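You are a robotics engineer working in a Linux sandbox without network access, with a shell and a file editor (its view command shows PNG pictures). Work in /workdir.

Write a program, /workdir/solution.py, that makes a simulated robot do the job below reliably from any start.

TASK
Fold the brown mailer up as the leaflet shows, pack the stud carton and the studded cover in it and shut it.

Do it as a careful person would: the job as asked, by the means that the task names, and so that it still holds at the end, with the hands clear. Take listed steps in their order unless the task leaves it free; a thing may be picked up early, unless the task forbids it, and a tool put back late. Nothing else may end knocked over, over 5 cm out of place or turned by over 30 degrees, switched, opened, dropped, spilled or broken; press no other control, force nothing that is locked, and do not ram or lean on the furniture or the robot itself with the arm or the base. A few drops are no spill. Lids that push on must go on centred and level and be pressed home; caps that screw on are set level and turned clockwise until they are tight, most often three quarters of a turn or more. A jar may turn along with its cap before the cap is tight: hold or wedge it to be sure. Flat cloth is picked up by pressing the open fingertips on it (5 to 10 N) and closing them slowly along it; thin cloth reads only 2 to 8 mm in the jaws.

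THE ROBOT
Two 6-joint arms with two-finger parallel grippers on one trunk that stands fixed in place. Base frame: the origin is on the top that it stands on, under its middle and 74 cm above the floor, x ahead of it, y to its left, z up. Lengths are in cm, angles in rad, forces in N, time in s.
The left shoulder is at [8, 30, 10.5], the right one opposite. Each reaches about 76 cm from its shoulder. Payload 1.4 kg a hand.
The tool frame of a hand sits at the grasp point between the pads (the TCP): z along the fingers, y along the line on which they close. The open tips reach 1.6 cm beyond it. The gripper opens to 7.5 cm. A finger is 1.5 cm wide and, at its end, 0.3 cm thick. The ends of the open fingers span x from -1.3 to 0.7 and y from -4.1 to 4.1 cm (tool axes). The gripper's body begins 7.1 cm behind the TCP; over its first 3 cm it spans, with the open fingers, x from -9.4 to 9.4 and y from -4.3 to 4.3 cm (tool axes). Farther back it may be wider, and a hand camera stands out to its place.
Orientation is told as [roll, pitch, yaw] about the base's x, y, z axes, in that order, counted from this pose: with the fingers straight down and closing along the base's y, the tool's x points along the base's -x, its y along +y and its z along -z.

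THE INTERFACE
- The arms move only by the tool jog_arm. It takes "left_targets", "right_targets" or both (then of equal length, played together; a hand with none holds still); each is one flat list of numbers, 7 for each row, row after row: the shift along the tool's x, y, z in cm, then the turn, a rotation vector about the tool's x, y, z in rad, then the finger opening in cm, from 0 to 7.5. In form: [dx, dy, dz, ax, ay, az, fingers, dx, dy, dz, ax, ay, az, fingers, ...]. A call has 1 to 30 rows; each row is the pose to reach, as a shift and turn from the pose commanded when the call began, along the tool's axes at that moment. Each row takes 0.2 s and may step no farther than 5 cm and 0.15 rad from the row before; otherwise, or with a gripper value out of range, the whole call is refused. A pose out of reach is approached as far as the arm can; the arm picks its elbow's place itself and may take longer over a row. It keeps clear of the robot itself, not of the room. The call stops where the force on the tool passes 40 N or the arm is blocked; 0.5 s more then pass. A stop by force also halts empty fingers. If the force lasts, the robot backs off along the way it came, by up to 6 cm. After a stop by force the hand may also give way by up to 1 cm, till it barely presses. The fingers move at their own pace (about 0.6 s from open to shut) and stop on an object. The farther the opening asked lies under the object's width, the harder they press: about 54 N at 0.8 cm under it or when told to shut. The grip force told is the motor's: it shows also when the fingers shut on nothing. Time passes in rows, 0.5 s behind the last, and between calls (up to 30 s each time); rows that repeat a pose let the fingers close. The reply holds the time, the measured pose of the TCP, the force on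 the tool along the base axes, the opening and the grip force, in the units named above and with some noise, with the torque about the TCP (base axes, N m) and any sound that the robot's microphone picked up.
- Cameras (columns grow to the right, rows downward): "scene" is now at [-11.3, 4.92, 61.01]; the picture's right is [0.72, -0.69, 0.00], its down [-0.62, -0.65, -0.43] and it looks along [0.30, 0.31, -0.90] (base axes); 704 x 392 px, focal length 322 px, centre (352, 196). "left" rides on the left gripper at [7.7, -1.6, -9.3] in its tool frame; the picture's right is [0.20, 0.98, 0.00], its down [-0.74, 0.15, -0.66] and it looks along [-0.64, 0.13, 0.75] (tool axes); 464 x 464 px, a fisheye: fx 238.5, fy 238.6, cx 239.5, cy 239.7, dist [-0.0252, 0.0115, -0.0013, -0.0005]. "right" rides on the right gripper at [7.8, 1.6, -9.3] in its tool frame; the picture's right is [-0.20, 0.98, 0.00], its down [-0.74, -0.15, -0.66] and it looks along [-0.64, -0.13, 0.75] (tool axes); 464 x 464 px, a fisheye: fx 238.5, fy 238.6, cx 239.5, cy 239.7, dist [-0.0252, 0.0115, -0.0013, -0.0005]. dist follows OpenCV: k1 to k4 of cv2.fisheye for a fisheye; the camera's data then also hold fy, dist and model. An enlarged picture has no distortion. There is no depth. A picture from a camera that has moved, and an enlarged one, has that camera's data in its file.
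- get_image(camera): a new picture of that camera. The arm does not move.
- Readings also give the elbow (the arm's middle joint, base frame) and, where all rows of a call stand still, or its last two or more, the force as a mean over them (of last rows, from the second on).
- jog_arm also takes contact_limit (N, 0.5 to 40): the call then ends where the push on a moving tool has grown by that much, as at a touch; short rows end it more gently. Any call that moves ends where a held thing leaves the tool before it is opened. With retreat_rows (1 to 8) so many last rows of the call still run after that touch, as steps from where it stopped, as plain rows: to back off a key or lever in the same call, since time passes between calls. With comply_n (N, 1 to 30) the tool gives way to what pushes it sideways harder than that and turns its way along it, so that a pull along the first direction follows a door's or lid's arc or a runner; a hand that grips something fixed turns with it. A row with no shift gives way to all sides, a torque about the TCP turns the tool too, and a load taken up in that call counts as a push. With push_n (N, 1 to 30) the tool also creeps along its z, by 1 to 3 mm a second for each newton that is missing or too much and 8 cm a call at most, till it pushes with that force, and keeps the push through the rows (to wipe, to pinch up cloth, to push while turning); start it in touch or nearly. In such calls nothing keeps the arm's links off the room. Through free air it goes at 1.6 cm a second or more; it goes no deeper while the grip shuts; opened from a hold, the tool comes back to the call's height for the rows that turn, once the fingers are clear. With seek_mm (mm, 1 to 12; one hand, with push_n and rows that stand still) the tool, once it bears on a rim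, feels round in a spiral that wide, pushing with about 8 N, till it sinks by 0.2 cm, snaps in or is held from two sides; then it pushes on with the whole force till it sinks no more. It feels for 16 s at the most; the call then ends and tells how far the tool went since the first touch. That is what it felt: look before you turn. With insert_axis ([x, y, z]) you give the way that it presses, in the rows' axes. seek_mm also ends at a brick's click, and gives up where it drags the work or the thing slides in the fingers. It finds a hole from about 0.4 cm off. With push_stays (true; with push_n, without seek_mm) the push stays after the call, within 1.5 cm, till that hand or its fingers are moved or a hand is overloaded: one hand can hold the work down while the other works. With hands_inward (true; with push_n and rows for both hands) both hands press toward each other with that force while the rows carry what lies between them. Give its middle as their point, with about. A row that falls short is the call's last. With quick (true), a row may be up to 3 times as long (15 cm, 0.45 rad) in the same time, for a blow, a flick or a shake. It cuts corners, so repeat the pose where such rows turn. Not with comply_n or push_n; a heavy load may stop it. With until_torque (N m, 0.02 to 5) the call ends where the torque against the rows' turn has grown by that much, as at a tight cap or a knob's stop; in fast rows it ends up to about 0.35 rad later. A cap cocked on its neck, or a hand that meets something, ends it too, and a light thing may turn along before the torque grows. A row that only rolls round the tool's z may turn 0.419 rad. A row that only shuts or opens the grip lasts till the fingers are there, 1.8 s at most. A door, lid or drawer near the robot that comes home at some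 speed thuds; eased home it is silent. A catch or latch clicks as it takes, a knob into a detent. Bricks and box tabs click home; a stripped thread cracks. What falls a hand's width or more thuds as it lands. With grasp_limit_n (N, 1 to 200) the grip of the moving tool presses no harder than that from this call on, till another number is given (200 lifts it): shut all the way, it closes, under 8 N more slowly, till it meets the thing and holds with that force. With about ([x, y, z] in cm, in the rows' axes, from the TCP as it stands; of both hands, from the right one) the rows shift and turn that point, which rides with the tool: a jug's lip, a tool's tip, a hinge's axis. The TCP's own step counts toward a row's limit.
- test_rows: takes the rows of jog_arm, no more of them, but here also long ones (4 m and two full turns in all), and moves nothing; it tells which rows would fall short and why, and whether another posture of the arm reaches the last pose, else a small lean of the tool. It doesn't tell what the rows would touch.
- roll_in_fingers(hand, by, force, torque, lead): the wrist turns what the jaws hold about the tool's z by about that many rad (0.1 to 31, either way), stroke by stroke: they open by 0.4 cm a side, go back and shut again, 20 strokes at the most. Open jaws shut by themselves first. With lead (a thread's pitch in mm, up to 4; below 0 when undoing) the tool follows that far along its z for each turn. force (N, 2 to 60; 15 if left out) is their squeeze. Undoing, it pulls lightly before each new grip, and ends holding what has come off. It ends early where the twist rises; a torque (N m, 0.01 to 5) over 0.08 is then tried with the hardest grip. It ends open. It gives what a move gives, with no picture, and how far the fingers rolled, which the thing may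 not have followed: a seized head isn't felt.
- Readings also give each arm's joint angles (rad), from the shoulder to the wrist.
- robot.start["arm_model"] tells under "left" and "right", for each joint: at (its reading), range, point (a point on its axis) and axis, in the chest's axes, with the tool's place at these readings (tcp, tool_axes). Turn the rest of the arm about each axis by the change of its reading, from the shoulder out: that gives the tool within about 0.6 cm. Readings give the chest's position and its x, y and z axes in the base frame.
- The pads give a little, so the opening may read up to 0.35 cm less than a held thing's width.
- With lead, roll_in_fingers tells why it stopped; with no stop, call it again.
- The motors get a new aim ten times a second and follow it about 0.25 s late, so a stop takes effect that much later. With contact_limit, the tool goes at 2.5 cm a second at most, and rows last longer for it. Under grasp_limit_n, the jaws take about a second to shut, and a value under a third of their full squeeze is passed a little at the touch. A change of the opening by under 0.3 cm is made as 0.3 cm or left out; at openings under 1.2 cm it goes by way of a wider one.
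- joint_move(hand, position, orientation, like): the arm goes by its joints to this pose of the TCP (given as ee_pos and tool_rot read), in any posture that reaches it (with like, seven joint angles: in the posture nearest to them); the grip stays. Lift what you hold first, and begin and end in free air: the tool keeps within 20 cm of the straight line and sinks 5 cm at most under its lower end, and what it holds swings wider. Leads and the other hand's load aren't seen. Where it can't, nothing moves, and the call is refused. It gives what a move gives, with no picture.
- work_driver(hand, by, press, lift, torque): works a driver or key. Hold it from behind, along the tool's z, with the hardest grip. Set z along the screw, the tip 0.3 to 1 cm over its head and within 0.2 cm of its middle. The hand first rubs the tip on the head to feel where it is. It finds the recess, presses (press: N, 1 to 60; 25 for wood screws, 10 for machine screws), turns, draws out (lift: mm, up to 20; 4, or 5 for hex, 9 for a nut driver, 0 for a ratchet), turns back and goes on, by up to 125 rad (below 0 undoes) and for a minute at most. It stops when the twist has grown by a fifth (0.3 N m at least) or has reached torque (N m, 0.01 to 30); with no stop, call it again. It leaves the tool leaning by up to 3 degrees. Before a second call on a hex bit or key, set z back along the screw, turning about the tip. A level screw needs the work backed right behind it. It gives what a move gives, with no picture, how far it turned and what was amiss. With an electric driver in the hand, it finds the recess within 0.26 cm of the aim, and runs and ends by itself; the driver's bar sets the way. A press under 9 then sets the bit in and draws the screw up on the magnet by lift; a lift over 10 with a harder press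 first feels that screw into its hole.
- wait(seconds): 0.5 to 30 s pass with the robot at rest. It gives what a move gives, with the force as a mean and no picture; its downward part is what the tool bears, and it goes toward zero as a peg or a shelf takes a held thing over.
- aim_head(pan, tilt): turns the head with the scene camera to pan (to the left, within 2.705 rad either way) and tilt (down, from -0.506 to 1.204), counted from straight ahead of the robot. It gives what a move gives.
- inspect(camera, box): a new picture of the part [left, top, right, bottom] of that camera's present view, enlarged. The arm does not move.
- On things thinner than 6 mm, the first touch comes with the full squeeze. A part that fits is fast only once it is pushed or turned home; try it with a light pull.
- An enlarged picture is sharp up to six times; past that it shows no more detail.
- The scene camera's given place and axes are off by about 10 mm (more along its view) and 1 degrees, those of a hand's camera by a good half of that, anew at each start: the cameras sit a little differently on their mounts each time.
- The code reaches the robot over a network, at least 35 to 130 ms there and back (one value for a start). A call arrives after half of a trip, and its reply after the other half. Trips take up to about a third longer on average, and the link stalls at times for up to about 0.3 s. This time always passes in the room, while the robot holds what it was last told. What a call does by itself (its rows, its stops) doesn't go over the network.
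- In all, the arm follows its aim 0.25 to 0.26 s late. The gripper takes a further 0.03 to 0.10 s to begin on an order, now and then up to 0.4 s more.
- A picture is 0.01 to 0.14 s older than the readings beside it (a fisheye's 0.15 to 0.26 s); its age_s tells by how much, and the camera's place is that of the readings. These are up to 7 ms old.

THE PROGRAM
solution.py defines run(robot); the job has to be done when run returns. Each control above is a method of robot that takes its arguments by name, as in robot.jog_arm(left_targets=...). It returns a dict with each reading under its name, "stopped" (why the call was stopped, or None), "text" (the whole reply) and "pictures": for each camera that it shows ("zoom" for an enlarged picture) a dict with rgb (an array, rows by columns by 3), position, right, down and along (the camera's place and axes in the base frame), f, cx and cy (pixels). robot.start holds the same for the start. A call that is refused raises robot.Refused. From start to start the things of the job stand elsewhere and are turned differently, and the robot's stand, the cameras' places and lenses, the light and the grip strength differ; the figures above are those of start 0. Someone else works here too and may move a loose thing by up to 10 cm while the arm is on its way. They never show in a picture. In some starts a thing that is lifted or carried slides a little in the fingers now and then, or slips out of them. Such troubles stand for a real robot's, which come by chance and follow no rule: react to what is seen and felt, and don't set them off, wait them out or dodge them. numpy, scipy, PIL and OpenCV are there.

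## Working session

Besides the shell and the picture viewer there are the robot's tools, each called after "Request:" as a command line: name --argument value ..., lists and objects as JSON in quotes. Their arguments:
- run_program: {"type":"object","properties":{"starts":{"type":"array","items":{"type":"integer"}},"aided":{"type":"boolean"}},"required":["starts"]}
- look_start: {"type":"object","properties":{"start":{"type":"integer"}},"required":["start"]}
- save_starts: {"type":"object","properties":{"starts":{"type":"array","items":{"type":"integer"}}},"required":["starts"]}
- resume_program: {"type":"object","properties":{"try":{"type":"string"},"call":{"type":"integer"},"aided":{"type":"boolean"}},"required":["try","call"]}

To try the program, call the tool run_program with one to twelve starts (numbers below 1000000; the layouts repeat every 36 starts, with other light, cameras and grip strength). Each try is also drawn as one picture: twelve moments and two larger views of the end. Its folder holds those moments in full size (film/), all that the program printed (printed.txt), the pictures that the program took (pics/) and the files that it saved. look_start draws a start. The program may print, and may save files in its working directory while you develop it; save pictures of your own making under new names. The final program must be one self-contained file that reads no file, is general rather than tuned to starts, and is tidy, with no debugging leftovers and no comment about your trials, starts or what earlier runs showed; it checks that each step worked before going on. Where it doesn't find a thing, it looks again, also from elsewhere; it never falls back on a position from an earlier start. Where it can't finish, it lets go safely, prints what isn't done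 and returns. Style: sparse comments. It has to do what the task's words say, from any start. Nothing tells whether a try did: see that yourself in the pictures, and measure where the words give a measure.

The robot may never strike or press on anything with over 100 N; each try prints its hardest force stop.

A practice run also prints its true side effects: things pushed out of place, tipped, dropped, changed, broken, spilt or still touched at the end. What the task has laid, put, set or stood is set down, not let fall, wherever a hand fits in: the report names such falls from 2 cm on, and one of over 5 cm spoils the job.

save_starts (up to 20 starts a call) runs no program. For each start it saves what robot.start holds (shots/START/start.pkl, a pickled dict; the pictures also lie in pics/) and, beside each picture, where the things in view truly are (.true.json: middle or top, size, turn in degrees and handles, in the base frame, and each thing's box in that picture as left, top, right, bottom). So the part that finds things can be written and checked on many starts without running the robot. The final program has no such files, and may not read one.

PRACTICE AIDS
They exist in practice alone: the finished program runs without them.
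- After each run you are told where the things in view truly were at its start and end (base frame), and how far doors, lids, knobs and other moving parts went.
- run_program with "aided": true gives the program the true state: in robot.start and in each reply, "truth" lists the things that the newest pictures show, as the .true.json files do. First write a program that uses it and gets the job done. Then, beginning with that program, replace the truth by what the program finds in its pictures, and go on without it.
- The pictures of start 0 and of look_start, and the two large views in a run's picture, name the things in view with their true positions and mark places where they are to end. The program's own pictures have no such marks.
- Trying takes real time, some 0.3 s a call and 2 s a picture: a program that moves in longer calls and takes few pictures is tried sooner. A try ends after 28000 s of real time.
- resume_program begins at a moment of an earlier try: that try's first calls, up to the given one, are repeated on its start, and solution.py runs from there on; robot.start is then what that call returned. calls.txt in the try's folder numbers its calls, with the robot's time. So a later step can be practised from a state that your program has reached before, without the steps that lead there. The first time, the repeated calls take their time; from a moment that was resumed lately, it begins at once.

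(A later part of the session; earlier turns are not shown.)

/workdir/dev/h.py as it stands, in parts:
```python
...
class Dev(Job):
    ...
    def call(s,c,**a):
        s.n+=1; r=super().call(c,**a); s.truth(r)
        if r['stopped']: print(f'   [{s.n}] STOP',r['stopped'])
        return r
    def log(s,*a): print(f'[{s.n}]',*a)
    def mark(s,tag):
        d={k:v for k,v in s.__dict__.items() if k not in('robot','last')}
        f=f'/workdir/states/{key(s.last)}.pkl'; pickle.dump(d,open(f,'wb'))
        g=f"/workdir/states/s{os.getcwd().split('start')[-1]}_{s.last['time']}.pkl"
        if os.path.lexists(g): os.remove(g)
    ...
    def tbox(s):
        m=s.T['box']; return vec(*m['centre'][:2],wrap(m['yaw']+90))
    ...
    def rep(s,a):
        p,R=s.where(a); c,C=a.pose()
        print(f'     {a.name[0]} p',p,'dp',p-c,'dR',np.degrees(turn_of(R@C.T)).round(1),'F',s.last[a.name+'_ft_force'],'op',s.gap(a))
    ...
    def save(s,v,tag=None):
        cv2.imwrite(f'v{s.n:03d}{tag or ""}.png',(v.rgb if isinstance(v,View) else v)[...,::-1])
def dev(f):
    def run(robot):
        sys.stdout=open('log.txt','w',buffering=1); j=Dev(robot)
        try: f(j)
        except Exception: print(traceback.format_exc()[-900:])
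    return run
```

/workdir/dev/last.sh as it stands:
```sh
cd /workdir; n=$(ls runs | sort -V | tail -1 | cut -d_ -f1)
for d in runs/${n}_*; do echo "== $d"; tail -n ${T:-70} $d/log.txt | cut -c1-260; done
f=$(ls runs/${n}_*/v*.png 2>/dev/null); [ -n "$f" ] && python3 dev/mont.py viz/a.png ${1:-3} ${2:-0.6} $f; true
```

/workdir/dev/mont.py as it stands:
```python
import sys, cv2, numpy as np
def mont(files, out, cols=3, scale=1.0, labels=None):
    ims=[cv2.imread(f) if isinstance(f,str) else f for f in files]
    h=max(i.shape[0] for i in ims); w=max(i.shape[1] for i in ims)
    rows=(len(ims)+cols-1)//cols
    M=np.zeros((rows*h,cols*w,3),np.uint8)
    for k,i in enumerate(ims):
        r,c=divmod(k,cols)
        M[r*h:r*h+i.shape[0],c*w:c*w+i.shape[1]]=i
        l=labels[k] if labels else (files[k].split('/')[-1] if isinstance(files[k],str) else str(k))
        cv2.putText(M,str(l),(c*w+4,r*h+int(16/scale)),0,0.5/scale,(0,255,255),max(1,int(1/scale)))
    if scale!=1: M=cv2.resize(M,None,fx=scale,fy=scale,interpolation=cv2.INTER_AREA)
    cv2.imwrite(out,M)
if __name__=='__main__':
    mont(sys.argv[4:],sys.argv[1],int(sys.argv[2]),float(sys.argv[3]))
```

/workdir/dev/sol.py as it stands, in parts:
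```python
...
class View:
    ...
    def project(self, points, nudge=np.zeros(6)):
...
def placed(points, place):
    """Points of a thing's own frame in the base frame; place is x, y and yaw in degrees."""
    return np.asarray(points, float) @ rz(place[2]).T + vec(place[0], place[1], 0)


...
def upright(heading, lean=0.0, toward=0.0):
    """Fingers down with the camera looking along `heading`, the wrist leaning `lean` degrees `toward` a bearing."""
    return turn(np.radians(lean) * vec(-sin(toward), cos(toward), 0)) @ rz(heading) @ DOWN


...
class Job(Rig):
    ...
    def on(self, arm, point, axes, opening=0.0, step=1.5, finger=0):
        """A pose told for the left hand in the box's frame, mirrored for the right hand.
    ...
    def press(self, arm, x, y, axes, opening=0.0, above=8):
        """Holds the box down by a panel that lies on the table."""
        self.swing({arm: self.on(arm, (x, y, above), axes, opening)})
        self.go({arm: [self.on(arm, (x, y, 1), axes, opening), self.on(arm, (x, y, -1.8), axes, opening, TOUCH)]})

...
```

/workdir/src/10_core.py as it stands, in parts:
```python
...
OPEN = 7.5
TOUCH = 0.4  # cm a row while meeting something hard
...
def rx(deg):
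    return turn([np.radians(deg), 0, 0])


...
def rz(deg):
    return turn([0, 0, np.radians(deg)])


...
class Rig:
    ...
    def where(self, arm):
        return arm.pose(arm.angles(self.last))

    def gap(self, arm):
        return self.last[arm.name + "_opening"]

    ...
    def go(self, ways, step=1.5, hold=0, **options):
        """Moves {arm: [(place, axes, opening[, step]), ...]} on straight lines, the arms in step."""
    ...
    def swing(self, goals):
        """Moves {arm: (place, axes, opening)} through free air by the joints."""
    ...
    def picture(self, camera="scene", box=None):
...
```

```bash
sh /workdir/dev/last.sh 2 0.8
```

```text
== runs/024_start13
     r p [22.87 -5.67 -0.15] dp [-0.15 -0.05  1.65] dR [-0.2  0.2  0.2] F [0.2, 1.9, 13.4] op 7.49
pad -5 0.4 (1.57 0.63 F[1.2, 12.4] e0.01) (1.05 1.53 F[9.1, 9.8] e0.0) (-1.52 1.28 F[0.1, -1.6] e0.01) 0.01 -0.7
pad -5 2 (1.69 0.64 F[1.3, 9.8] e0.0) (0.64 1.41 F[7.5, 7.2] e0.04) (-0.99 1.47 F[0.5, -2.3] e0.04) 0.04 -0.7
pad 5 0.4 (1.59 -0.20 F[-1.4, 5.9] e0.04) (-0.27 -0.10 F[7.2, 1.1] e0.13) (-0.38 1.26 F[3.5, -1.6] e1.47) 0.22 -0.7
pad 5 2 (1.63 -0.21 F[-0.9, 5.5] e0.22) (-0.26 -0.11 F[6.8, -0.1] e0.3) (-0.36 1.22 F[2.7, -3.0] e1.59) 0.21 -0.7
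pad 15 0.4 (1.45 -0.16 F[0.4, 5.3] e0.21) (-0.30 -0.17 F[5.2, 1.9] e0.2) (-0.34 1.04 F[2.8, -2.2] e1.37) 0.23 -0.7
pad 15 2 (1.51 -0.13 F[-0.3, 4.9] e0.23) (-0.30 -0.15 F[6.3, 2.6] e0.22) (-0.37 1.11 F[3.5, -3.5] e1.42) 0.23 -0.7
pad 30 0.4 (1.54 -0.04 F[0.3, 5.3] e0.23) (-0.35 -0.06 F[7.5, 6.9] e0.18) (-0.36 0.91 F[3.6, -1.5] e1.11) 0.25 -0.8
pad 30 2 (1.62 -0.07 F[2.1, 6.4] e0.24) (-0.29 -0.05 F[6.5, 6.3] e0.23) (-0.29 0.71 F[3.8, -2.3] e0.94) 0.29 -0.8
pad 45 0.4 (1.50 0.03 F[-0.8, 6.0] e0.29) (-0.74 0.02 F[10.0, 7.7] e0.71) (-0.75 0.78 F[5.1, -1.3] e1.4) 0.29 -0.8
pad 45 2 (1.84 0.02 F[1.4, 7.3] e0.29) (-0.70 0.05 F[8.1, 8.3] e0.69) (-0.75 0.73 F[4.6, -2.5] e1.26) 0.27 -0.8
   [195] STOP stopped in row 9 (left hand): the force on the tool passed its limit at 40 N (the readings are from after the stop); the commanded pose is now the measured one
pad 60 0.4 (1.56 0.16 F[1.3, 5.4] e0.27) (-0.52 0.19 F[-0.6, -0.3] e0.5) (-1.70 1.00 F[2.1, -1.3] e1.55) 0.27 -1.2
pad 60 2 (1.50 0.14 F[2.1, 4.7] e0.27) (-1.74 0.18 F[4.3, 3.1] e0.67) (-2.03 1.22 F[1.7, -2.1] e1.65) 0.23 -2.3
pad 72 0.4 (1.48 0.21 F[0.6, 6.0] e0.23) (-1.78 0.24 F[4.9, 4.8] e0.1) (-1.89 1.25 F[0.6, -1.8] e0.12) 0.12 -4.0
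pad 72 2 (1.40 0.20 F[-0.1, 6.0] e0.12) (-1.73 0.23 F[6.1, 4.7] e0.02) (-1.85 1.15 F[1.1, -3.3] e0.2) 0.2 -5.6
edge -10 0.4 (2.89 2.62 F[-0.1, 0.4] e0.2) (2.80 2.65 F[-0.3, 0.0] e0.2) (2.66 4.22 F[-0.8, -2.9] e0.2) 0.2 -5.6
edge -10 2 (6.49 2.60 F[1.2, 2.2] e0.2) (2.81 2.68 F[2.5, 0.4] e0.2) (2.80 4.29 F[-1.9, -0.6] e0.2) 0.2 -5.6
edge 10 0.4 (6.31 2.54 F[1.1, 0.4] e0.2) (2.82 2.75 F[1.9, -1.0] e0.18) (2.84 4.32 F[-0.5, -1.8] e0.18) 0.18 -5.6
edge 10 2 (6.21 2.63 F[0.6, 1.5] e0.18) (2.76 2.80 F[2.5, -0.7] e0.18) (2.82 4.29 F[0.2, -2.3] e0.18) 0.18 -5.6
edge 35 0.4 (6.20 2.63 F[0.5, 1.5] e0.18) (3.12 2.51 F[1.9, 0.3] e0.18) (3.08 4.48 F[-0.4, -2.8] e0.18) 0.18 -5.6
edge 35 2 (6.09 2.73 F[2.0, 0.4] e0.18) (2.93 2.58 F[1.6, 0.2] e0.18) (3.05 4.34 F[-1.1, -2.0] e0.18) 0.18 -5.6
back 20 0.4 (6.33 2.59 F[0.8, 2.1] e0.18) (3.07 2.57 F[0.2, -0.9] e0.18) (3.08 4.31 F[1.0, -2.1] e0.18) 0.18 -5.6
back 20 2 (6.20 2.65 F[0.7, 0.9] e0.18) (2.97 2.75 F[1.5, -0.5] e0.18) (3.12 4.30 F[-0.7, -2.2] e0.18) 0.18 -5.6
back 50 0.4 (6.52 5.14 F[-0.5, 2.0] e0.18) (6.52 5.14 F[-0.6, 1.2] e0.18) (6.63 6.25 F[0.5, -2.2] e0.18) 0.18 -5.6
back 50 2 (10.00 4.57 F[-0.4, 0.8] e0.18) (6.54 4.78 F[3.3, -1.6] e0.18) (6.76 6.24 F[0.8, -1.6] e0.18) 0.18 -5.6
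```

View /workdir/viz/a.png

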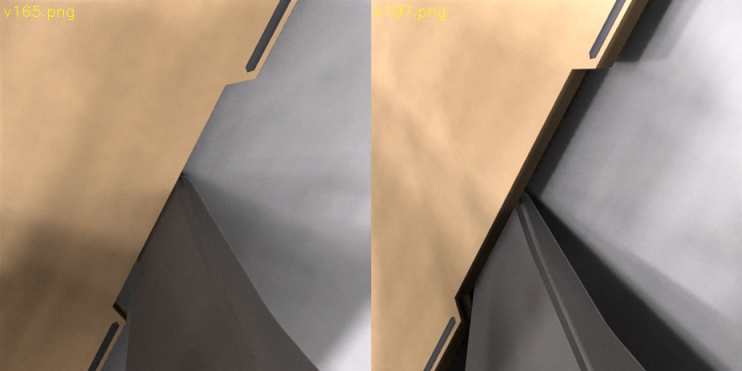

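```bash
cd /workdir; sed -i 's/FRICTION_LAG = .*/FRICTION_LAG = np.radians([0.25, 0.45, 0.6, 0.3, 0.45, 0.4])/' src/10_core.py; python3 - <<'E'
s=open('dev/h.py').read()
s=s.replace('''        if r['stopped']: print(f'   [{s.n}] STOP',r['stopped'])
''','''        if r['stopped']: print(f'   [{s.n}] STOP',r['stopped'])
        elif c=='jog_arm':
            x=[l for l in r['text'].split('\\n') if l and not l.startswith(('left_','right_','time','chest','head','left joint','right joint'))]
            if x and x!=getattr(s,'_x',None): print(f'   [{s.n}] TXT',str(x)[:400])
            s._x=x
''')
open('dev/h.py','w').write(s)
E
cat > solution.py <<'E'
import sys; sys.path.insert(0,'/workdir/dev')
from h import *
def main(j):
    hand=j.left
    j.press(j.right, 0, 6.5, upright(-90, 30, 90), OPEN, above=5); j.rep(j.right)
    for l,l2 in ((15,0),(5,0),(15,25),(5,25),(10,12),(35,0)):
        j.box=j.tbox(); R=rx(-l2)@upright(-90,l,180); zz=-.3
        at=lambda out,z,step=1.5: j.on(hand,(-12.28-out,4.5,z),R,OPEN,step,finger=-1)
        def tip():
            p,R=j.where(hand); t=(p-R[:,1]*j.gap(hand)/2-[*j.box[:2],0])@rz(j.box[2]); return '(%.2f %.2f F%s FW%s)'%(-t[0]-12.28,t[2],j.last['left_ft_force'],j.T['FW']['now'])
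        j.swing({hand: at(1.2, 4)}); o=[]
        j.go({hand:[at(1.2,.8),at(1.2,zz,TOUCH)]}); o.append(tip())
        j.go({hand:[at(-1.8,zz,TOUCH)]}); o.append(tip())
        if l2==0 and l<20: v=j.picture('left'); q=v.project(placed((-12.28,4.5,0),j.box)); j.save(j.picture('left',[q[0]-40,q[1]-40,q[0]+40,q[1]+40]))
        j.go({hand:[at(-1.8,.6,.4)]}); o.append(tip())
        j.go({hand:[at(1.2,.6),at(1.2,4)]}); print(l,l2,*o,j.T['FW']['now'],j.tbox())
run=dev(main)
E
```

```text
(no output)
```

Request:
resume_program --try "021_start13" --call 138 --aided true

```text
start 13: the program ran to its end; ended at 331 s after 36 calls; force stops 2, the hardest at 42 N; side effects: none; picture: runs/025_start13/film.png
truly, at the start (base frame, cm): brown mailer middle [21.8, 1.4, 0.2], turned 79.0 degrees; stud carton middle [9.1, 60.9, 1.0], turned -2.0 degrees; brown mailer inside top [21.4, 1.5, 0.3], turned 79.0 degrees; studded cover middle [19.3, 36.6, 0.9], turned -129.0 degrees; brown mailer left front ear middle [28.2, -13.3, 0.2], turned to -0.0 degrees (shut 90.0, open 0.0); brown mailer left inner wall middle [17.9, -18.8, 0.2], turned to 0.0 degrees (shut 90.0, open 0.0); brown mailer left wall top middle [18.6, -15.6, 0.2], turned to 0.0 degrees (shut 90.0, open 0.0); brown mailer left outer wall middle [19.2, -12.2, 0.2], turned to 0.0 degrees (shut 90.0, open 0.0); brown mailer front wall middle [30.8, -0.3, 0.2], turned to 0.0 degrees (shut 90.0, open 0.0); brown mailer left back ear middle [10.4, -9.9, 0.2], turned to 0.0 degrees (shut 90.0, open 0.0); brown mailer right inner wall middle [25.6, 21.7, 0.2], turned to 0.0 degrees (shut 90.0, open 0.0); brown mailer back wall middle [12.7, 3.1, 0.2], turned to -0.0 degrees (shut 90.0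, open 0.0); brown mailer right front ear middle [33.2, 12.7, 0.2], turned to -0.0 degrees (shut 90.0, open 0.0); brown mailer right wall top middle [25.0, 18.4, 0.2], turned to 0.0 degrees (shut 90.0, open 0.0)
truly, at the end (base frame, cm): brown mailer middle [30.1, -3.4, 0.2], turned -106.0 degrees; stud carton middle [9.1, 60.9, 1.0], turned -2.0 degrees; brown mailer inside top [30.5, -3.5, 0.3], turned -106.0 degrees; studded cover middle [19.3, 36.6, 0.9], turned -129.0 degrees; brown mailer front wall middle [21.3, -0.9, 0.2], turned to 0.0 degrees (shut 90.0, open 0.0); brown mailer right front ear middle [17.8, -13.7, 0.2], turned to 0.8 degrees (shut 90.0, open 0.0); brown mailer right outer wall middle [26.4, -16.8, 0.2], turned to 0.0 degrees (shut 90.0, open 0.0); brown mailer left front ear middle [24.9, 11.8, 0.2], turned to 0.5 degrees (shut 90.0, open 0.0); brown mailer right wall top middle [25.5, -20.1, 0.2], turned to 0.7 degrees (shut 90.0, open 0.0); brown mailer back wall middle [39.0, -5.9, 0.2], turned to -0.1 degrees (shut 90.0, open 0.0); brown mailer right back ear middle [35.3, -18.6, 0.2], turned to 0.5 degrees (shut 90.0, open 0.0); brown mailer right inner wall middle [24.6, -23.3, 0.2], turned to -0.0 degrees (shut 90.0, open 0.0); brown mailer left outer wall middle [33.8, 10.0, 0.2], turned to 0.0 degrees (shut 90.0, open 0.0); brown mailer left wall top middle [34.7, 13.3, 0.2], turned to 0.0 degrees (shut 90.0, open 0.0); brown mailer left inner wall middle [35.6, 16.5, 0.2], turned to -0.0 degrees (shut 90.0, open 0.0); brown mailer lid middle [47.7, -8.3, 0.0], turned to -0.9 degrees (shut 90.0, open 0.0)
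truly, parts that move: brown mailer left front ear turns from 90 (shut) to 0 (open) degrees: -0 at the start, -0 to 0.9 on the way, 0.5 at the end; brown mailer left inner wall turns from 90 (shut) to 0 (open) degrees: 0 at the start, 0 to 0 on the way, -0 at the end; brown mailer left wall top turns from 90 (shut) to 0 (open) degrees: 0 at the start, 0 to 0.4 on the way, 0 at the end; brown mailer left outer wall turns from 90 (shut) to 0 (open) degrees: 0 at the start, 0 to 0.9 on the way, 0 at the end; brown mailer front wall turns from 90 (shut) to 0 (open) degrees: 0 at the start, 0 to 0.2 on the way, 0 at the end; brown mailer left back ear turns from 90 (shut) to 0 (open) degrees: 0 at the start, 0 to 0.4 on the way, 0.4 at the end; brown mailer right inner wall turns from 90 (shut) to 0 (open) degrees: 0 at the start, 0 to 0 on the way, -0 at the end; brown mailer back wall turns from 90 (shut) to 0 (open) degrees: -0 at the start, -0.1 to 0.1 on the way, -0.1 at the end
```

```bash
sh /workdir/dev/last.sh 2 0.8; grep TXT /workdir/runs/025*/log.txt | tail -1
```

```text
== runs/025_start13
     r p [23.13 -6.42  0.05] dp [0.22 0.7  1.85] dR [ 1.9 -0.6  0.1] F [-1.1, -5.7, 16.4] op 7.49
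15 0 (-0.23 2.71 F[-7.2, 9.5, 20.7] FW0.1) (-0.83 3.39 F[-17.8, 17.8, 23.4] FW0.1) (-0.79 3.72 F[-13.9, 12.8, 17.6] FW0.1) 0.1 [24.1  0.  -6. ]
   [149] STOP stopped in row 6 (left hand): the force on the tool passed its limit at 42 N (the readings are from after the stop) (hand on the other arm); the commanded pose is now the measured one
   [150] STOP stopped in row 16 (left hand): the force on the tool passed its limit at 41 N (the readings are from after the stop) (hand on the other arm); the commanded pose is now the measured one
   [153] TXT ['stops so far: 2, the hardest at 42 N']
5 0 (2.17 4.82 F[-0.5, -0.1, 3.1] FW0.1) (0.85 4.91 F[-0.9, 0.8, 2.5] FW0.2) (-0.43 4.16 F[-17.3, 16.6, 27.6] FW0.2) 0.2 [26.  -1.3 -9. ]
15 25 (1.22 0.05 F[-0.7, 3.3, 15.4] FW0.2) (0.86 0.01 F[-8.1, 7.9, 13.2] FW0.2) (-1.14 0.32 F[-2.1, 1.7, 0.7] FW0.2) 0.1 [ 27.1  -1.2 -10. ]
5 25 (1.27 -0.03 F[0.9, 1.1, 12.4] FW0.1) (-0.99 -0.05 F[-3.7, 2.6, 7.0] FW0.1) (-1.66 0.19 F[-1.9, -0.3, -0.6] FW0.1) 0.1 [ 28.6  -1.9 -11. ]
10 12 (0.09 1.74 F[-5.5, 11.9, 18.0] FW0.0) (-0.89 2.07 F[-13.8, 17.0, 18.3] FW0.0) (-0.86 2.60 F[-10.0, 12.3, 13.2] FW0.0) 0.0 [ 29.1  -2.6 -13. ]
35 0 (-0.16 1.73 F[-5.7, 7.9, 13.1] FW0.0) (-1.91 2.00 F[-16.2, 16.5, 15.0] FW0.0) (-1.70 2.23 F[-14.5, 11.3, 10.9] FW0.0) 0.0 [ 30.1  -3.4 -16. ]
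   [153] TXT ['stops so far: 2, the hardest at 42 N']
```

View /workdir/viz/a.png

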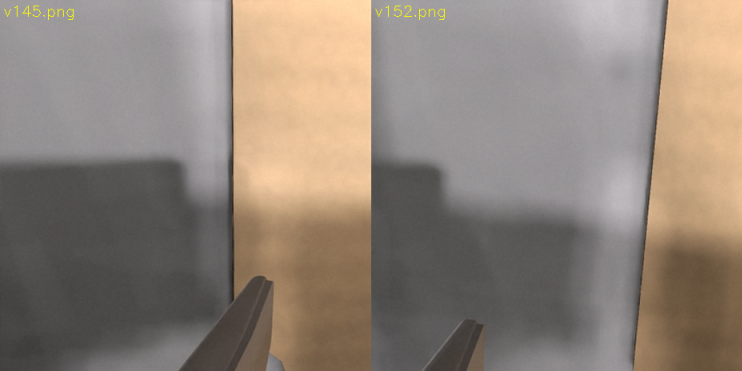

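```bash
cd /workdir; ls; wc -l src/*.py dev/*.py; cat src/10_core.py
```

```text
dev
pics
runs
shots
solution.py
src
start0
states
viz
  248 src/10_core.py
  134 src/20_vision.py
  130 src/40_job.py
   48 src/50_fold.py
   20 dev/cal1.py
   31 dev/cal2.py
   47 dev/cal3.py
  131 dev/fake.py
   66 dev/h.py
   38 dev/kin.py
   91 dev/lib.py
   15 dev/mont.py
   26 dev/rect.py
   11 dev/s_prep.py
    0 dev/short.py
  560 dev/sol.py
   56 dev/vis.py
 1652 total
"""Folds the roll-end mailer, packs the carton and the cover in it and shuts it."""
import cv2
import numpy as np
from scipy.optimize import least_squares
from scipy.spatial.transform import Rotation

UP = np.array([0.0, 0.0, 1.0])
DOWN = np.diag([-1.0, 1.0, -1.0])
TIP = np.array([0.15, 0.0, 1.6])  # fingertips in the tool frame; all poses below are of this point
JOINTS = [0, 1, 3, 4, 5, 6]
FRICTION_LAG = np.radians([0.25, 0.45, 0.6, 0.3, 0.45, 0.4])
OPEN = 7.5
TOUCH = 0.4  # cm a row while meeting something hard


class Failed(Exception):
    pass


def turn(vector):
    return Rotation.from_rotvec(vector).as_matrix()


def turn_of(matrix):
    return Rotation.from_matrix(matrix).as_rotvec()


def rx(deg):
    return turn([np.radians(deg), 0, 0])


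def ry(deg):
    return turn([0, np.radians(deg), 0])


def rz(deg):
    return turn([0, 0, np.radians(deg)])


def sin(deg):
    return np.sin(np.radians(deg))


def cos(deg):
    return np.cos(np.radians(deg))


def bearing(v):
    return np.degrees(np.arctan2(v[1], v[0]))


def wrap(deg, period=360):
    return (deg + period / 2) % period - period / 2


def norm(v):
    return np.linalg.norm(v, axis=-1)


def unit(v):
    v = np.asarray(v, float)
    return v / (norm(v)[..., None] + 1e-12)


def vec(*values):
    return np.array(values, float)


class Arm:
    """Kinematics of one arm. `fit` holds joint offsets, base error and camera mount error."""

    PRIOR = np.r_[0.01, 0.01, 0.015, [0.035] * 3, 0.7, 0.7, 0.3, [0.012] * 3, [0.5] * 3, [0.008] * 3]

    def __init__(self, name, start):
        model, chest = start["arm_model"][name], np.array(start["chest position"])
        self.name = name
        self.side = 1 if name == "left" else -1
        self.zero = np.array(model["at"])[JOINTS]
        self.limits = np.array(model["range"])[JOINTS].T + [[0.02], [-0.02]]
        self.points = np.array(model["point"])[JOINTS] + chest
        self.axes = unit(np.array(model["axis"])[JOINTS])
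        self.R0 = turn(turn_of(np.array(model["tool_axes"]).T))
        self.p0 = np.array(model["tcp"]) + chest + self.R0 @ TIP
        self.base = self.points[0] * [1, 1, 0]
        self.fit = np.zeros(18)
        self.opening = OPEN
        self.sync(start)

    def angles(self, reply):
        return np.array(reply[self.name + "_joint angles"])[JOINTS]

    def reading(self, reply):
        R = Rotation.from_euler("xyz", reply[self.name + "_tool_rot"]).as_matrix() @ DOWN
        return np.array(reply[self.name + "_ee_pos"]) + R @ TIP, R

    def sync(self, reply):
        self.q = self.angles(reply)
        self.lead = np.zeros(6)
        self.commanded = self.reading(reply)

    def chain(self, q):
        R, t, points, axes = np.eye(3), np.zeros(3), [], []
        for point, axis, step in zip(self.points, self.axes, turn(self.axes * (q - self.zero)[:, None])):
            points.append(R @ point + t)
            axes.append(R @ axis)
            R = R @ step
            t = points[-1] - R @ point
        return R @ self.p0 + t, R @ self.R0, np.array(points), np.array(axes)

    def pose(self, q=None):
        p, R, _, _ = self.chain((self.q if q is None else q) + self.fit[:6])
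        lean = turn(self.fit[9:12])
        return lean @ (p - self.base) + self.base + self.fit[6:9], lean @ R

    def solve(self, p, R, q=None):
        """Joint readings at which the fingertips truly have this pose, and the miss in cm."""
        lean = turn(self.fit[9:12]).T
        p, R = lean @ (p - self.base - self.fit[6:9]) + self.base, lean @ R
        if q is None:
            q = vec(-np.radians(bearing(p - self.base)), 0.4, 1.5, 1.0, 1.57, 0)
        for _ in range(40):
            at, At, points, axes = self.chain(q + self.fit[:6])
            miss = np.r_[p - at, 20 * turn_of(R @ At.T)]
            if norm(miss) < 0.01:
                break
            J = np.vstack([np.cross(axes, at - points).T, 20 * axes.T])
            step = J.T @ np.linalg.solve(J @ J.T + np.eye(6), miss)
            q = np.clip(q + step * min(1, 0.5 / np.abs(step).max()), *self.limits)
        return q, norm(miss)

    def line(self, q, goal, count):
        """Joint rows along the straight line from q to the goal pose."""
        p, R = self.pose(q)
        swing, rows = turn_of(R.T @ goal[1]), []
        for f in np.arange(1, count + 1) / count:
            q, miss = self.solve(p + f * (goal[0] - p), R @ turn(f * swing), q)
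            if miss > 1.5:
                raise Failed(f"the {self.name} arm cannot reach {np.round(goal[0], 1)}")
            rows.append(q)
        return rows

    def targets(self, rows):
        """jog_arm numbers for these rows; each joint is led by what friction makes it lag."""
        p0, R0 = self.commanded
        numbers = []
        for q, opening in rows:
            self.lead = np.clip(self.lead + 2 * (q - self.q), -FRICTION_LAG, FRICTION_LAG)
            self.q, self.opening = q, float(np.clip(opening, 0, OPEN))
            self.commanded = p, R = self.chain(q + self.lead)[:2]
            numbers += [*(R0.T @ (p - R @ TIP - p0) + TIP), *turn_of(R0.T @ R), self.opening]
        return [round(float(x), 5) for x in numbers]


class Rig:
    """Both arms and the cameras, in one calibrated frame."""

    HEAD_PRIOR = np.r_[1.5, 0.7, 0.7, [0.015] * 3]

    def __init__(self, robot):
        self.robot = robot
        self.last = robot.start
        self.left, self.right = self.arms = Arm("left", robot.start), Arm("right", robot.start)
        self.head_fit = np.zeros(6)

    def call(self, control, **arguments):
        reply = getattr(self.robot, control)(**arguments)
        self.last = {**self.last, **reply, "pictures": None}
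        return reply

    def where(self, arm):
        return arm.pose(arm.angles(self.last))

    def gap(self, arm):
        return self.last[arm.name + "_opening"]

    def play(self, rows, hold=0, **options):
        """Plays {arm: [(joints, opening), ...]}; False if the robot stopped early."""
        total = max(len(r) for r in rows.values()) + hold
        rows = {arm: r + r[-1:] * (total - len(r)) for arm, r in rows.items()}
        for i in range(0, total, 30):
            targets = {arm.name + "_targets": arm.targets(r[i:i + 30]) for arm, r in rows.items()}
            if self.call("jog_arm", **targets, **options)["stopped"]:
                for arm in rows:
                    arm.sync(self.last)
                return False
        return True

    def go(self, ways, step=1.5, hold=0, **options):
        """Moves {arm: [(place, axes, opening[, step]), ...]} on straight lines, the arms in step."""
        rows = {arm: [(arm.q, arm.opening)] for arm in ways}
        for i in range(max(len(way) for way in ways.values())):
            goals = {arm: way[min(i, len(way) - 1)] for arm, way in ways.items()}
            count = 1
            for arm, goal in goals.items():
                p, R = arm.pose(rows[arm][-1][0])
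                pace = (*goal, step)[3]
                count = max(count, norm(goal[0] - p) / pace, abs(goal[2] - rows[arm][-1][1]) / (2 * pace),
                            norm(turn_of(R.T @ goal[1])) / min(0.1, 0.1 * pace))
            count = int(np.ceil(count - 0.01))
            for arm, goal in goals.items():
                q, opening = rows[arm][-1]
                rows[arm] += zip(arm.line(q, goal, count), np.linspace(opening, goal[2], count + 1)[1:])
        return self.play({arm: r[1:] for arm, r in rows.items()}, hold, **options)

    def swing(self, goals):
        """Moves {arm: (place, axes, opening)} through free air by the joints."""
        rows = {}
        for arm, (p, R, opening, *_) in goals.items():
            q, miss = arm.solve(p, R)
            if miss > 1.5:
                raise Failed(f"the {arm.name} arm cannot reach {np.round(p, 1)}")
            poses = [arm.pose(x) for x in np.linspace(arm.q, q, 9)]
            count = max(max(norm(a[0] - b[0]) / 3.5, norm(turn_of(a[1].T @ b[1])) / 0.1)
                        for a, b in zip(poses, poses[1:]))
            rows[arm] = [(x, opening) for x in np.linspace(arm.q, q, int(8 * count) + 2)[1:]]
        return self.play(rows)

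    def shifted(self, arm, by, opening=None):
        p, R = arm.pose()
        return p + by, R, arm.opening if opening is None else opening

    def aim(self, point):
        offset = point - vec(-10, 0, 61)
        tilt = np.arctan2(-offset[2], norm(offset[:2]))
        self.call("aim_head", pan=float(np.radians(bearing(offset))), tilt=float(min(tilt, 1.2)))

    def picture(self, camera="scene", box=None):
        if box is None:
            data = self.call("get_image", camera=camera)["pictures"][camera]
        else:
            data = self.call("inspect", camera=camera, box=[int(b) for b in box])["pictures"]["zoom"]
        view = View(data, camera, self.last)
        view.p, view.R = self.camera_pose(view)
        return view

    def camera_pose(self, view):
        p, R = view.told
        if view.camera == "scene":
            pan, tilt = np.degrees(view.reply["head pan, tilt"])
            head = rz(pan) @ ry(tilt)
            return p + head @ self.head_fit[:3], turn(head @ self.head_fit[3:]) @ R
        arm = getattr(self, view.camera)
        read_p, read_R = arm.reading(view.reply)
        true_p, true_R = arm.pose(arm.angles(view.reply))
        return (true_p + true_R @ (read_R.T @ (p - read_p) + arm.fit[12:15]),
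                true_R @ turn(arm.fit[15:]) @ read_R.T @ R)
```

```bash
cd /workdir; cat src/20_vision.py; cat src/40_job.py
```

```text
class View:
    """A picture with its camera; the columns of R are right, down and along."""

    def __init__(self, data, camera, reply):
        self.camera, self.reply = camera, reply
        self.rgb = np.asarray(data["rgb"])
        self.told = np.array(data["position"]), turn(turn_of(np.c_[data["right"], data["down"], data["along"]]))
        self.p, self.R = self.told
        self.f = vec(data["f"], data.get("fy", data["f"]))
        self.centre = vec(data["cx"], data["cy"])
        self.dist = np.array(data["dist"]) if data.get("model") == "fisheye" else None
        colour = self.rgb.astype(np.float32) + 4
        self.light = colour.mean(2)
        warmth = np.log(colour[..., 0] / colour[..., 2])
        grey = (self.light > 70) & (self.light < 245) & (np.abs(warmth) < 0.25)
        self.warmth = warmth - (np.median(warmth[grey]) if grey.sum() > 500 else 0)
        self.card = np.clip(self.warmth / 0.4, 0, 1) * np.clip((self.light - 40) / 60, 0, 1)

    def project(self, points, nudge=np.zeros(6)):
        local = (points - self.p - nudge[:3]) @ turn(nudge[3:]) @ self.R
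        if self.dist is None:
            scale = 1 / np.maximum(local[..., 2], 1e-3)
        else:
            radius = norm(local[..., :2])
            angle = np.arctan2(radius, local[..., 2])
            scale = angle * np.polyval(np.r_[self.dist[::-1], 1], angle ** 2) / np.maximum(radius, 1e-9)
        return self.centre + self.f * local[..., :2] * scale[..., None]

    def sees(self, pixels, margin=1):
        return np.all((pixels > margin) & (pixels < np.array(self.rgb.shape[1::-1]) - margin), -1)


def sample(image, pixels):
    grid = np.clip(pixels - 0.5, -9, 9999).astype(np.float32)
    return cv2.remap(image, grid[..., 0], grid[..., 1], cv2.INTER_LINEAR)


# Half of the blank's outline: X from the floor's middle toward the lid, Y sideways.
OUTLINE = np.array([
    (-12.28, 1.05), (-12.28, 10.52), (-12.05, 10.52), (-11.8, 13.74), (-10.46, 16.24), (-6.88, 16.24),
    (-6.48, 15.85), (-6.24, 16.0), (-6.24, 16.94), (-5.9, 16.94), (-5.67, 23.5), (-4.5, 23.5), (-4.3, 23.8),
    (-2.3, 23.8), (-2.1, 23.5), (2.1, 23.5), (2.3, 23.8), (4.3, 23.8), (4.5, 23.5), (5.67, 23.5), (5.9, 16.94),
    (6.24, 16.94), (6.24, 16.0), (6.48, 15.85), (6.88, 16.24), (10.46, 16.24), (11.8, 13.74), (12.0, 10.7),
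    (12.4, 10.6), (12.75, 10.67), (13.35, 11.8), (14.25, 12.7), (15.9, 13.85), (17.65, 14.85), (21.8, 14.85),
    (23.62, 9.7), (24.26, 9.7), (24.4, 9.22), (27.5, 9.22), (28.6, 8.93), (29.4, 8.12), (29.7, 7.0), (29.7, 0)])
BLANK = np.vstack([OUTLINE, OUTLINE[::-1] * [1, -1]])
THICK = 0.3


def rim_points(polygon, spacing=0.6):
    """Points along the longer sides of a clockwise polygon, with their outward normals."""
    points, normals = [], []
    for a, b in zip(polygon, polygon[1:]):
        count, along = int(norm(b - a) / spacing), unit(b - a)
        points += [a + (b - a) * (i + 0.5) / count for i in range(count)]
        normals += [(-along[1], along[0])] * count
    return np.array(points), np.array(normals)


def placed(points, place):
    """Points of a thing's own frame in the base frame; place is x, y and yaw in degrees."""
    return np.asarray(points, float) @ rz(place[2]).T + vec(place[0], place[1], 0)


def lifted(points, z=0.0):
    return np.c_[points, np.full(len(points), z)]


def find_blank(views):
    """Rough place of the flat blank by matching its shape in a plan view, and the match's quality."""
    xs, ys = np.arange(-40, 90.0), np.arange(-95, 95.0)
    ground = np.dstack([*np.meshgrid(xs, ys), np.full((len(ys), len(xs)), THICK)])
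    votes = np.zeros(ground.shape[:2], np.float32)
    for view in views:
        pixels = view.project(ground)
        votes += (sample(view.light, pixels) > 70) * np.sign(sample(view.card, pixels) - 0.5)
    votes = np.clip(votes, -0.5, 1)
    best = 0, 0, None
    for yaw in range(0, 360, 3):
        shape = np.zeros((71, 71), np.uint8)
        corners = placed(lifted(BLANK), (35, 35, yaw))[:, :2]
        cv2.fillPoly(shape, [np.int32(corners * 16)], 1, shift=4)
        pattern = 2 * np.float32(shape) - cv2.dilate(shape, np.ones((7, 7), np.uint8))
        _, score, _, (i, j) = cv2.minMaxLoc(cv2.matchTemplate(votes, pattern / int(shape.sum()), cv2.TM_CCORR))
        if score > best[0]:
            visible = (votes[j:j + 71, i:i + 71][shape > 0] != 0).mean()
            best = score, score / max(visible, 0.6), vec(xs[i + 35], ys[j + 35], yaw)
    return best[1:]


def card_edges(view, points, normals, nudge, reach):
    """Where the card ends in the picture, searched across each given piece of its edge."""
    pixels = view.project(points, nudge)
    along = unit(view.project(points + 0.05 * np.cross(normals, UP), nudge) - pixels)
    across = along[:, ::-1] * [1, -1]
    across *= np.sign(((view.project(points + 0.05 * normals, nudge) - pixels) * across).sum(1))[:, None]
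    steps = np.arange(-reach - 3, reach + 3.01, 0.5)
    lines = pixels[:, None] + steps[:, None] * across[:, None]
    drop = cv2.filter2D(sample(view.card, lines), -1, np.float32([[1, 1, 1, 1, 0, -1, -1, -1, -1]]) / 4)[:, 6:-6]
    steps = steps[6:-6]
    score = drop * (sample(view.light, lines)[:, 12:] > 65) * (1 - 0.3 * np.abs(steps) / reach)
    rows, i = np.arange(len(points)), score.argmax(1)
    good = (score[rows, i] > 0.45) & (i > 0) & (i < len(steps) - 1)
    i = np.clip(i, 1, len(steps) - 2)
    a, b, c = drop[rows, i - 1], drop[rows, i], drop[rows, i + 1]
    offset = steps[i] + 0.5 * np.clip(0.5 * (a - c) / np.minimum(a - 2 * b + c, -1e-6), -1, 1)
    return pixels + offset[:, None] * across, across, good


def sight_blank(view, place, reaches=(30, 20, 10, 5, 3, 3)):
    """The camera's pose in the flat blank's frame, with a weight matrix; None if it shows too little."""
    points, normals = rim_points(BLANK)
    points, normals = placed(lifted(points, THICK), place), lifted(normals) @ rz(place[2]).T
    points[:, 2] -= 0.6 * THICK * (((view.p - points) * normals).sum(1) > 0)
    nudge = np.zeros(6)
    for reach in reaches:
        found, across, good = card_edges(view, points, normals, nudge, reach)
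        if good.sum() < 60:
            return None

        def misses(x):
            return np.r_[((view.project(points[good], x) - found[good]) * across[good]).sum(1),
                         x * np.repeat([0.1, 1], 3) * reach]

        fit = least_squares(misses, nudge, loss="cauchy", f_scale=max(0.5, reach / 6))
        nudge = fit.x
    if np.median(np.abs(fit.fun)) > 0.5:
        return None
    back = rz(-place[2])
    spread = np.linalg.inv(fit.jac.T @ fit.jac) + np.diag(np.repeat([0.04, 0.0015], 3) ** 2)
    weight = np.linalg.inv(np.linalg.cholesky(spread)) @ np.kron(np.eye(2), back.T)
    return back @ (view.p + nudge[:3] - vec(*place[:2], 0)), back @ turn(nudge[3:]) @ view.R, weight


WORK_PLACE, TURNING_PLACE = vec(23, 0), vec(25, 0)


def upright(heading, lean=0.0, toward=0.0):
    """Fingers down with the camera looking along `heading`, the wrist leaning `lean` degrees `toward` a bearing."""
    return turn(np.radians(lean) * vec(-sin(toward), cos(toward), 0)) @ rz(heading) @ DOWN


def hand_hull(p, R):
    corners = [(x, y * side, z) for x, y, z in [(0, 4.1, 0), (-4.8, 4.3, -4.2), (-9.5, 4.3, -6.8), (9.3, 3.6, -9.9)]
               for side in (1, -1)]
    return p + np.array(corners) @ R.T


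class Job(Rig):
    def __init__(self, robot):
        super().__init__(robot)
        self.places = []     # where the flat blank has lain
        self.sightings = []  # (view, index into places, camera pose on the blank)
        self.box = None

    def rest_pose(self, arm):
        return vec(26, 46 * arm.side, 13), upright(20 * arm.side), OPEN

    def note_blank(self, view):
        sighting = sight_blank(view, self.places[-1])
        if sighting:
            self.sightings.append((view, len(self.places) - 1, sighting))
        return sighting is not None

    def calibrate(self):
        """Fits the arms, the cameras and the blank's places to all sightings of the flat blank."""
        prior = np.r_[Arm.PRIOR, Arm.PRIOR, self.HEAD_PRIOR]

        def misses(x):
            self.left.fit, self.right.fit, self.head_fit = np.split(x[:42] * prior, [18, 36])
            self.places = list(x[42:].reshape(-1, 3).copy())
            out = [x[:42]]
            for view, index, (p, R, weight) in self.sightings:
                place = self.places[index]
                at, At = self.camera_pose(view)
                back = rz(-place[2])
                out.append(weight @ np.r_[back @ (at - vec(*place[:2], 0)) - p, turn_of(back @ At @ R.T)])
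            return np.concatenate(out)

        guess = np.r_[np.r_[self.left.fit, self.right.fit, self.head_fit] / prior, np.ravel(self.places)]
        self.res = misses(least_squares(misses, guess, loss="soft_l1", f_scale=2, ftol=1e-3, max_nfev=12).x)
        self.box = self.places[-1]

    def locate_blank(self):
        """Finds the flat blank with the head camera, near its last place first."""
        spots = [vec(20, 25, 0), vec(20, -25, 0), vec(30, 0, 0), vec(15, 55, 0), vec(15, -55, 0)]
        if self.box is not None:
            spots.insert(0, placed((6, 0, 0), self.box))
        views = []
        for spot in spots:
            self.aim(spot)
            views.append(self.picture())
            score, place = find_blank(views)
            self.log("blank", score, place)
            if score > 0.8:
                self.places.append(place)
                if sum(self.note_blank(view) for view in views):
                    return self.calibrate()
                self.places.pop()
        raise Failed("the flat mailer was not found")

    def rest(self, *arms):
        self.swing({arm: self.rest_pose(arm) for arm in arms or self.arms})

    def survey(self, arm, count):
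        """Looks at the flat blank with a hand camera from varied postures."""
        random, middle = np.random.default_rng(len(self.sightings)), placed((4, 0, 0), self.box)
        for _ in range(3000):
            p = middle + random.uniform([-12, -30, 7], [16, 30, 14])
            R = upright(bearing(middle - p) + random.uniform(-50, 50), random.uniform(0, 55), random.uniform(0, 360))
            eye, sight = p + R @ [7.5, 0, -11], R @ [-0.64, 0, 0.77]
            if unit(middle - eye) @ sight < cos(30) or not 15 < norm(p - arm.base) < 42:
                continue
            q, miss = arm.solve(p, R)
            if miss > 0.05 or not 0.5 < np.abs(q - arm.q).max() < 1.8:
                continue
            swept = np.vstack([hand_hull(*arm.pose(x)) for x in np.linspace(arm.q, q, 8)])
            if swept[:, 2].min() < 4.5 or swept[:, 0].min() < 9 or norm((swept - arm.base)[:, :2]).min() < 10:
                continue
            self.swing({arm: (p, R, OPEN)})
            self.call("wait", seconds=0.5)
            self.note_blank(self.picture(arm.name))
            count -= 1
            if not count:
                break
        self.go({arm: [self.shifted(arm, 2 * UP)]})
        self.rest(arm)

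    def drag(self, touches, goal):
        """Slides the blank toward a place, pressing on it at {arm: point of the blank}."""
        def at(arm, place, z, step=1.5):
            p = placed(touches[arm], place) + z * UP
            return p, upright(0.7 * bearing(p - arm.base)), 0, step

        self.swing({arm: at(arm, self.box, 5) for arm in touches})
        self.go({arm: [at(arm, self.box, 1), at(arm, self.box, -1, TOUCH),
                       *(at(arm, place, -1) for place in np.linspace(self.box, goal, 7)[1:]), at(arm, goal, 5)]
                 for arm in touches})
        self.rest(*touches)
        self.box = goal
        self.locate_blank()
        self.show(f"{goal} {self.box}")

    def square_blank(self):
        """Brings the blank between the arms, lid away. Strokes overshoot, as the fingers slip and trail."""
        spots = [vec(x, y, 0) * side for x, y in [(9.3, 12.3), (0, 14.5), (-9.3, 12.3)] for side in (1, -1)]
        for _ in range(16):
            x, y, yaw = self.box
            swing = wrap(-yaw - 100) + 100
            shift = (WORK_PLACE if abs(swing) < 110 else TURNING_PLACE) - self.box[:2]
            if norm(shift) < 1.5 and abs(swing) < 5:
                return
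            if norm(shift) > 5:
                shift[1] *= shift[0] < 4  # first out from the leaflet's foot
                shift = 1.1 * shift + 1.5 * unit(shift)
                self.drag({self.left if y > 0 else self.right: (3, 0, 0)}, self.box + [*shift, 0])
                continue
            swing = np.clip(1.3 * swing + np.clip(3 * swing, -10, 10), -100, 100)
            spot = min(spots, key=lambda p: abs(wrap(bearing(p) + yaw + 0.2 * swing - 90)))
            begin = wrap(bearing(spot) + yaw - 90)
            self.drag({arm: arm.side * spot for arm in self.arms},
                      self.box + [*(1.5 * shift), np.clip(swing, -72 - begin, 72 - begin)])
        raise Failed("the mailer could not be laid square")
```

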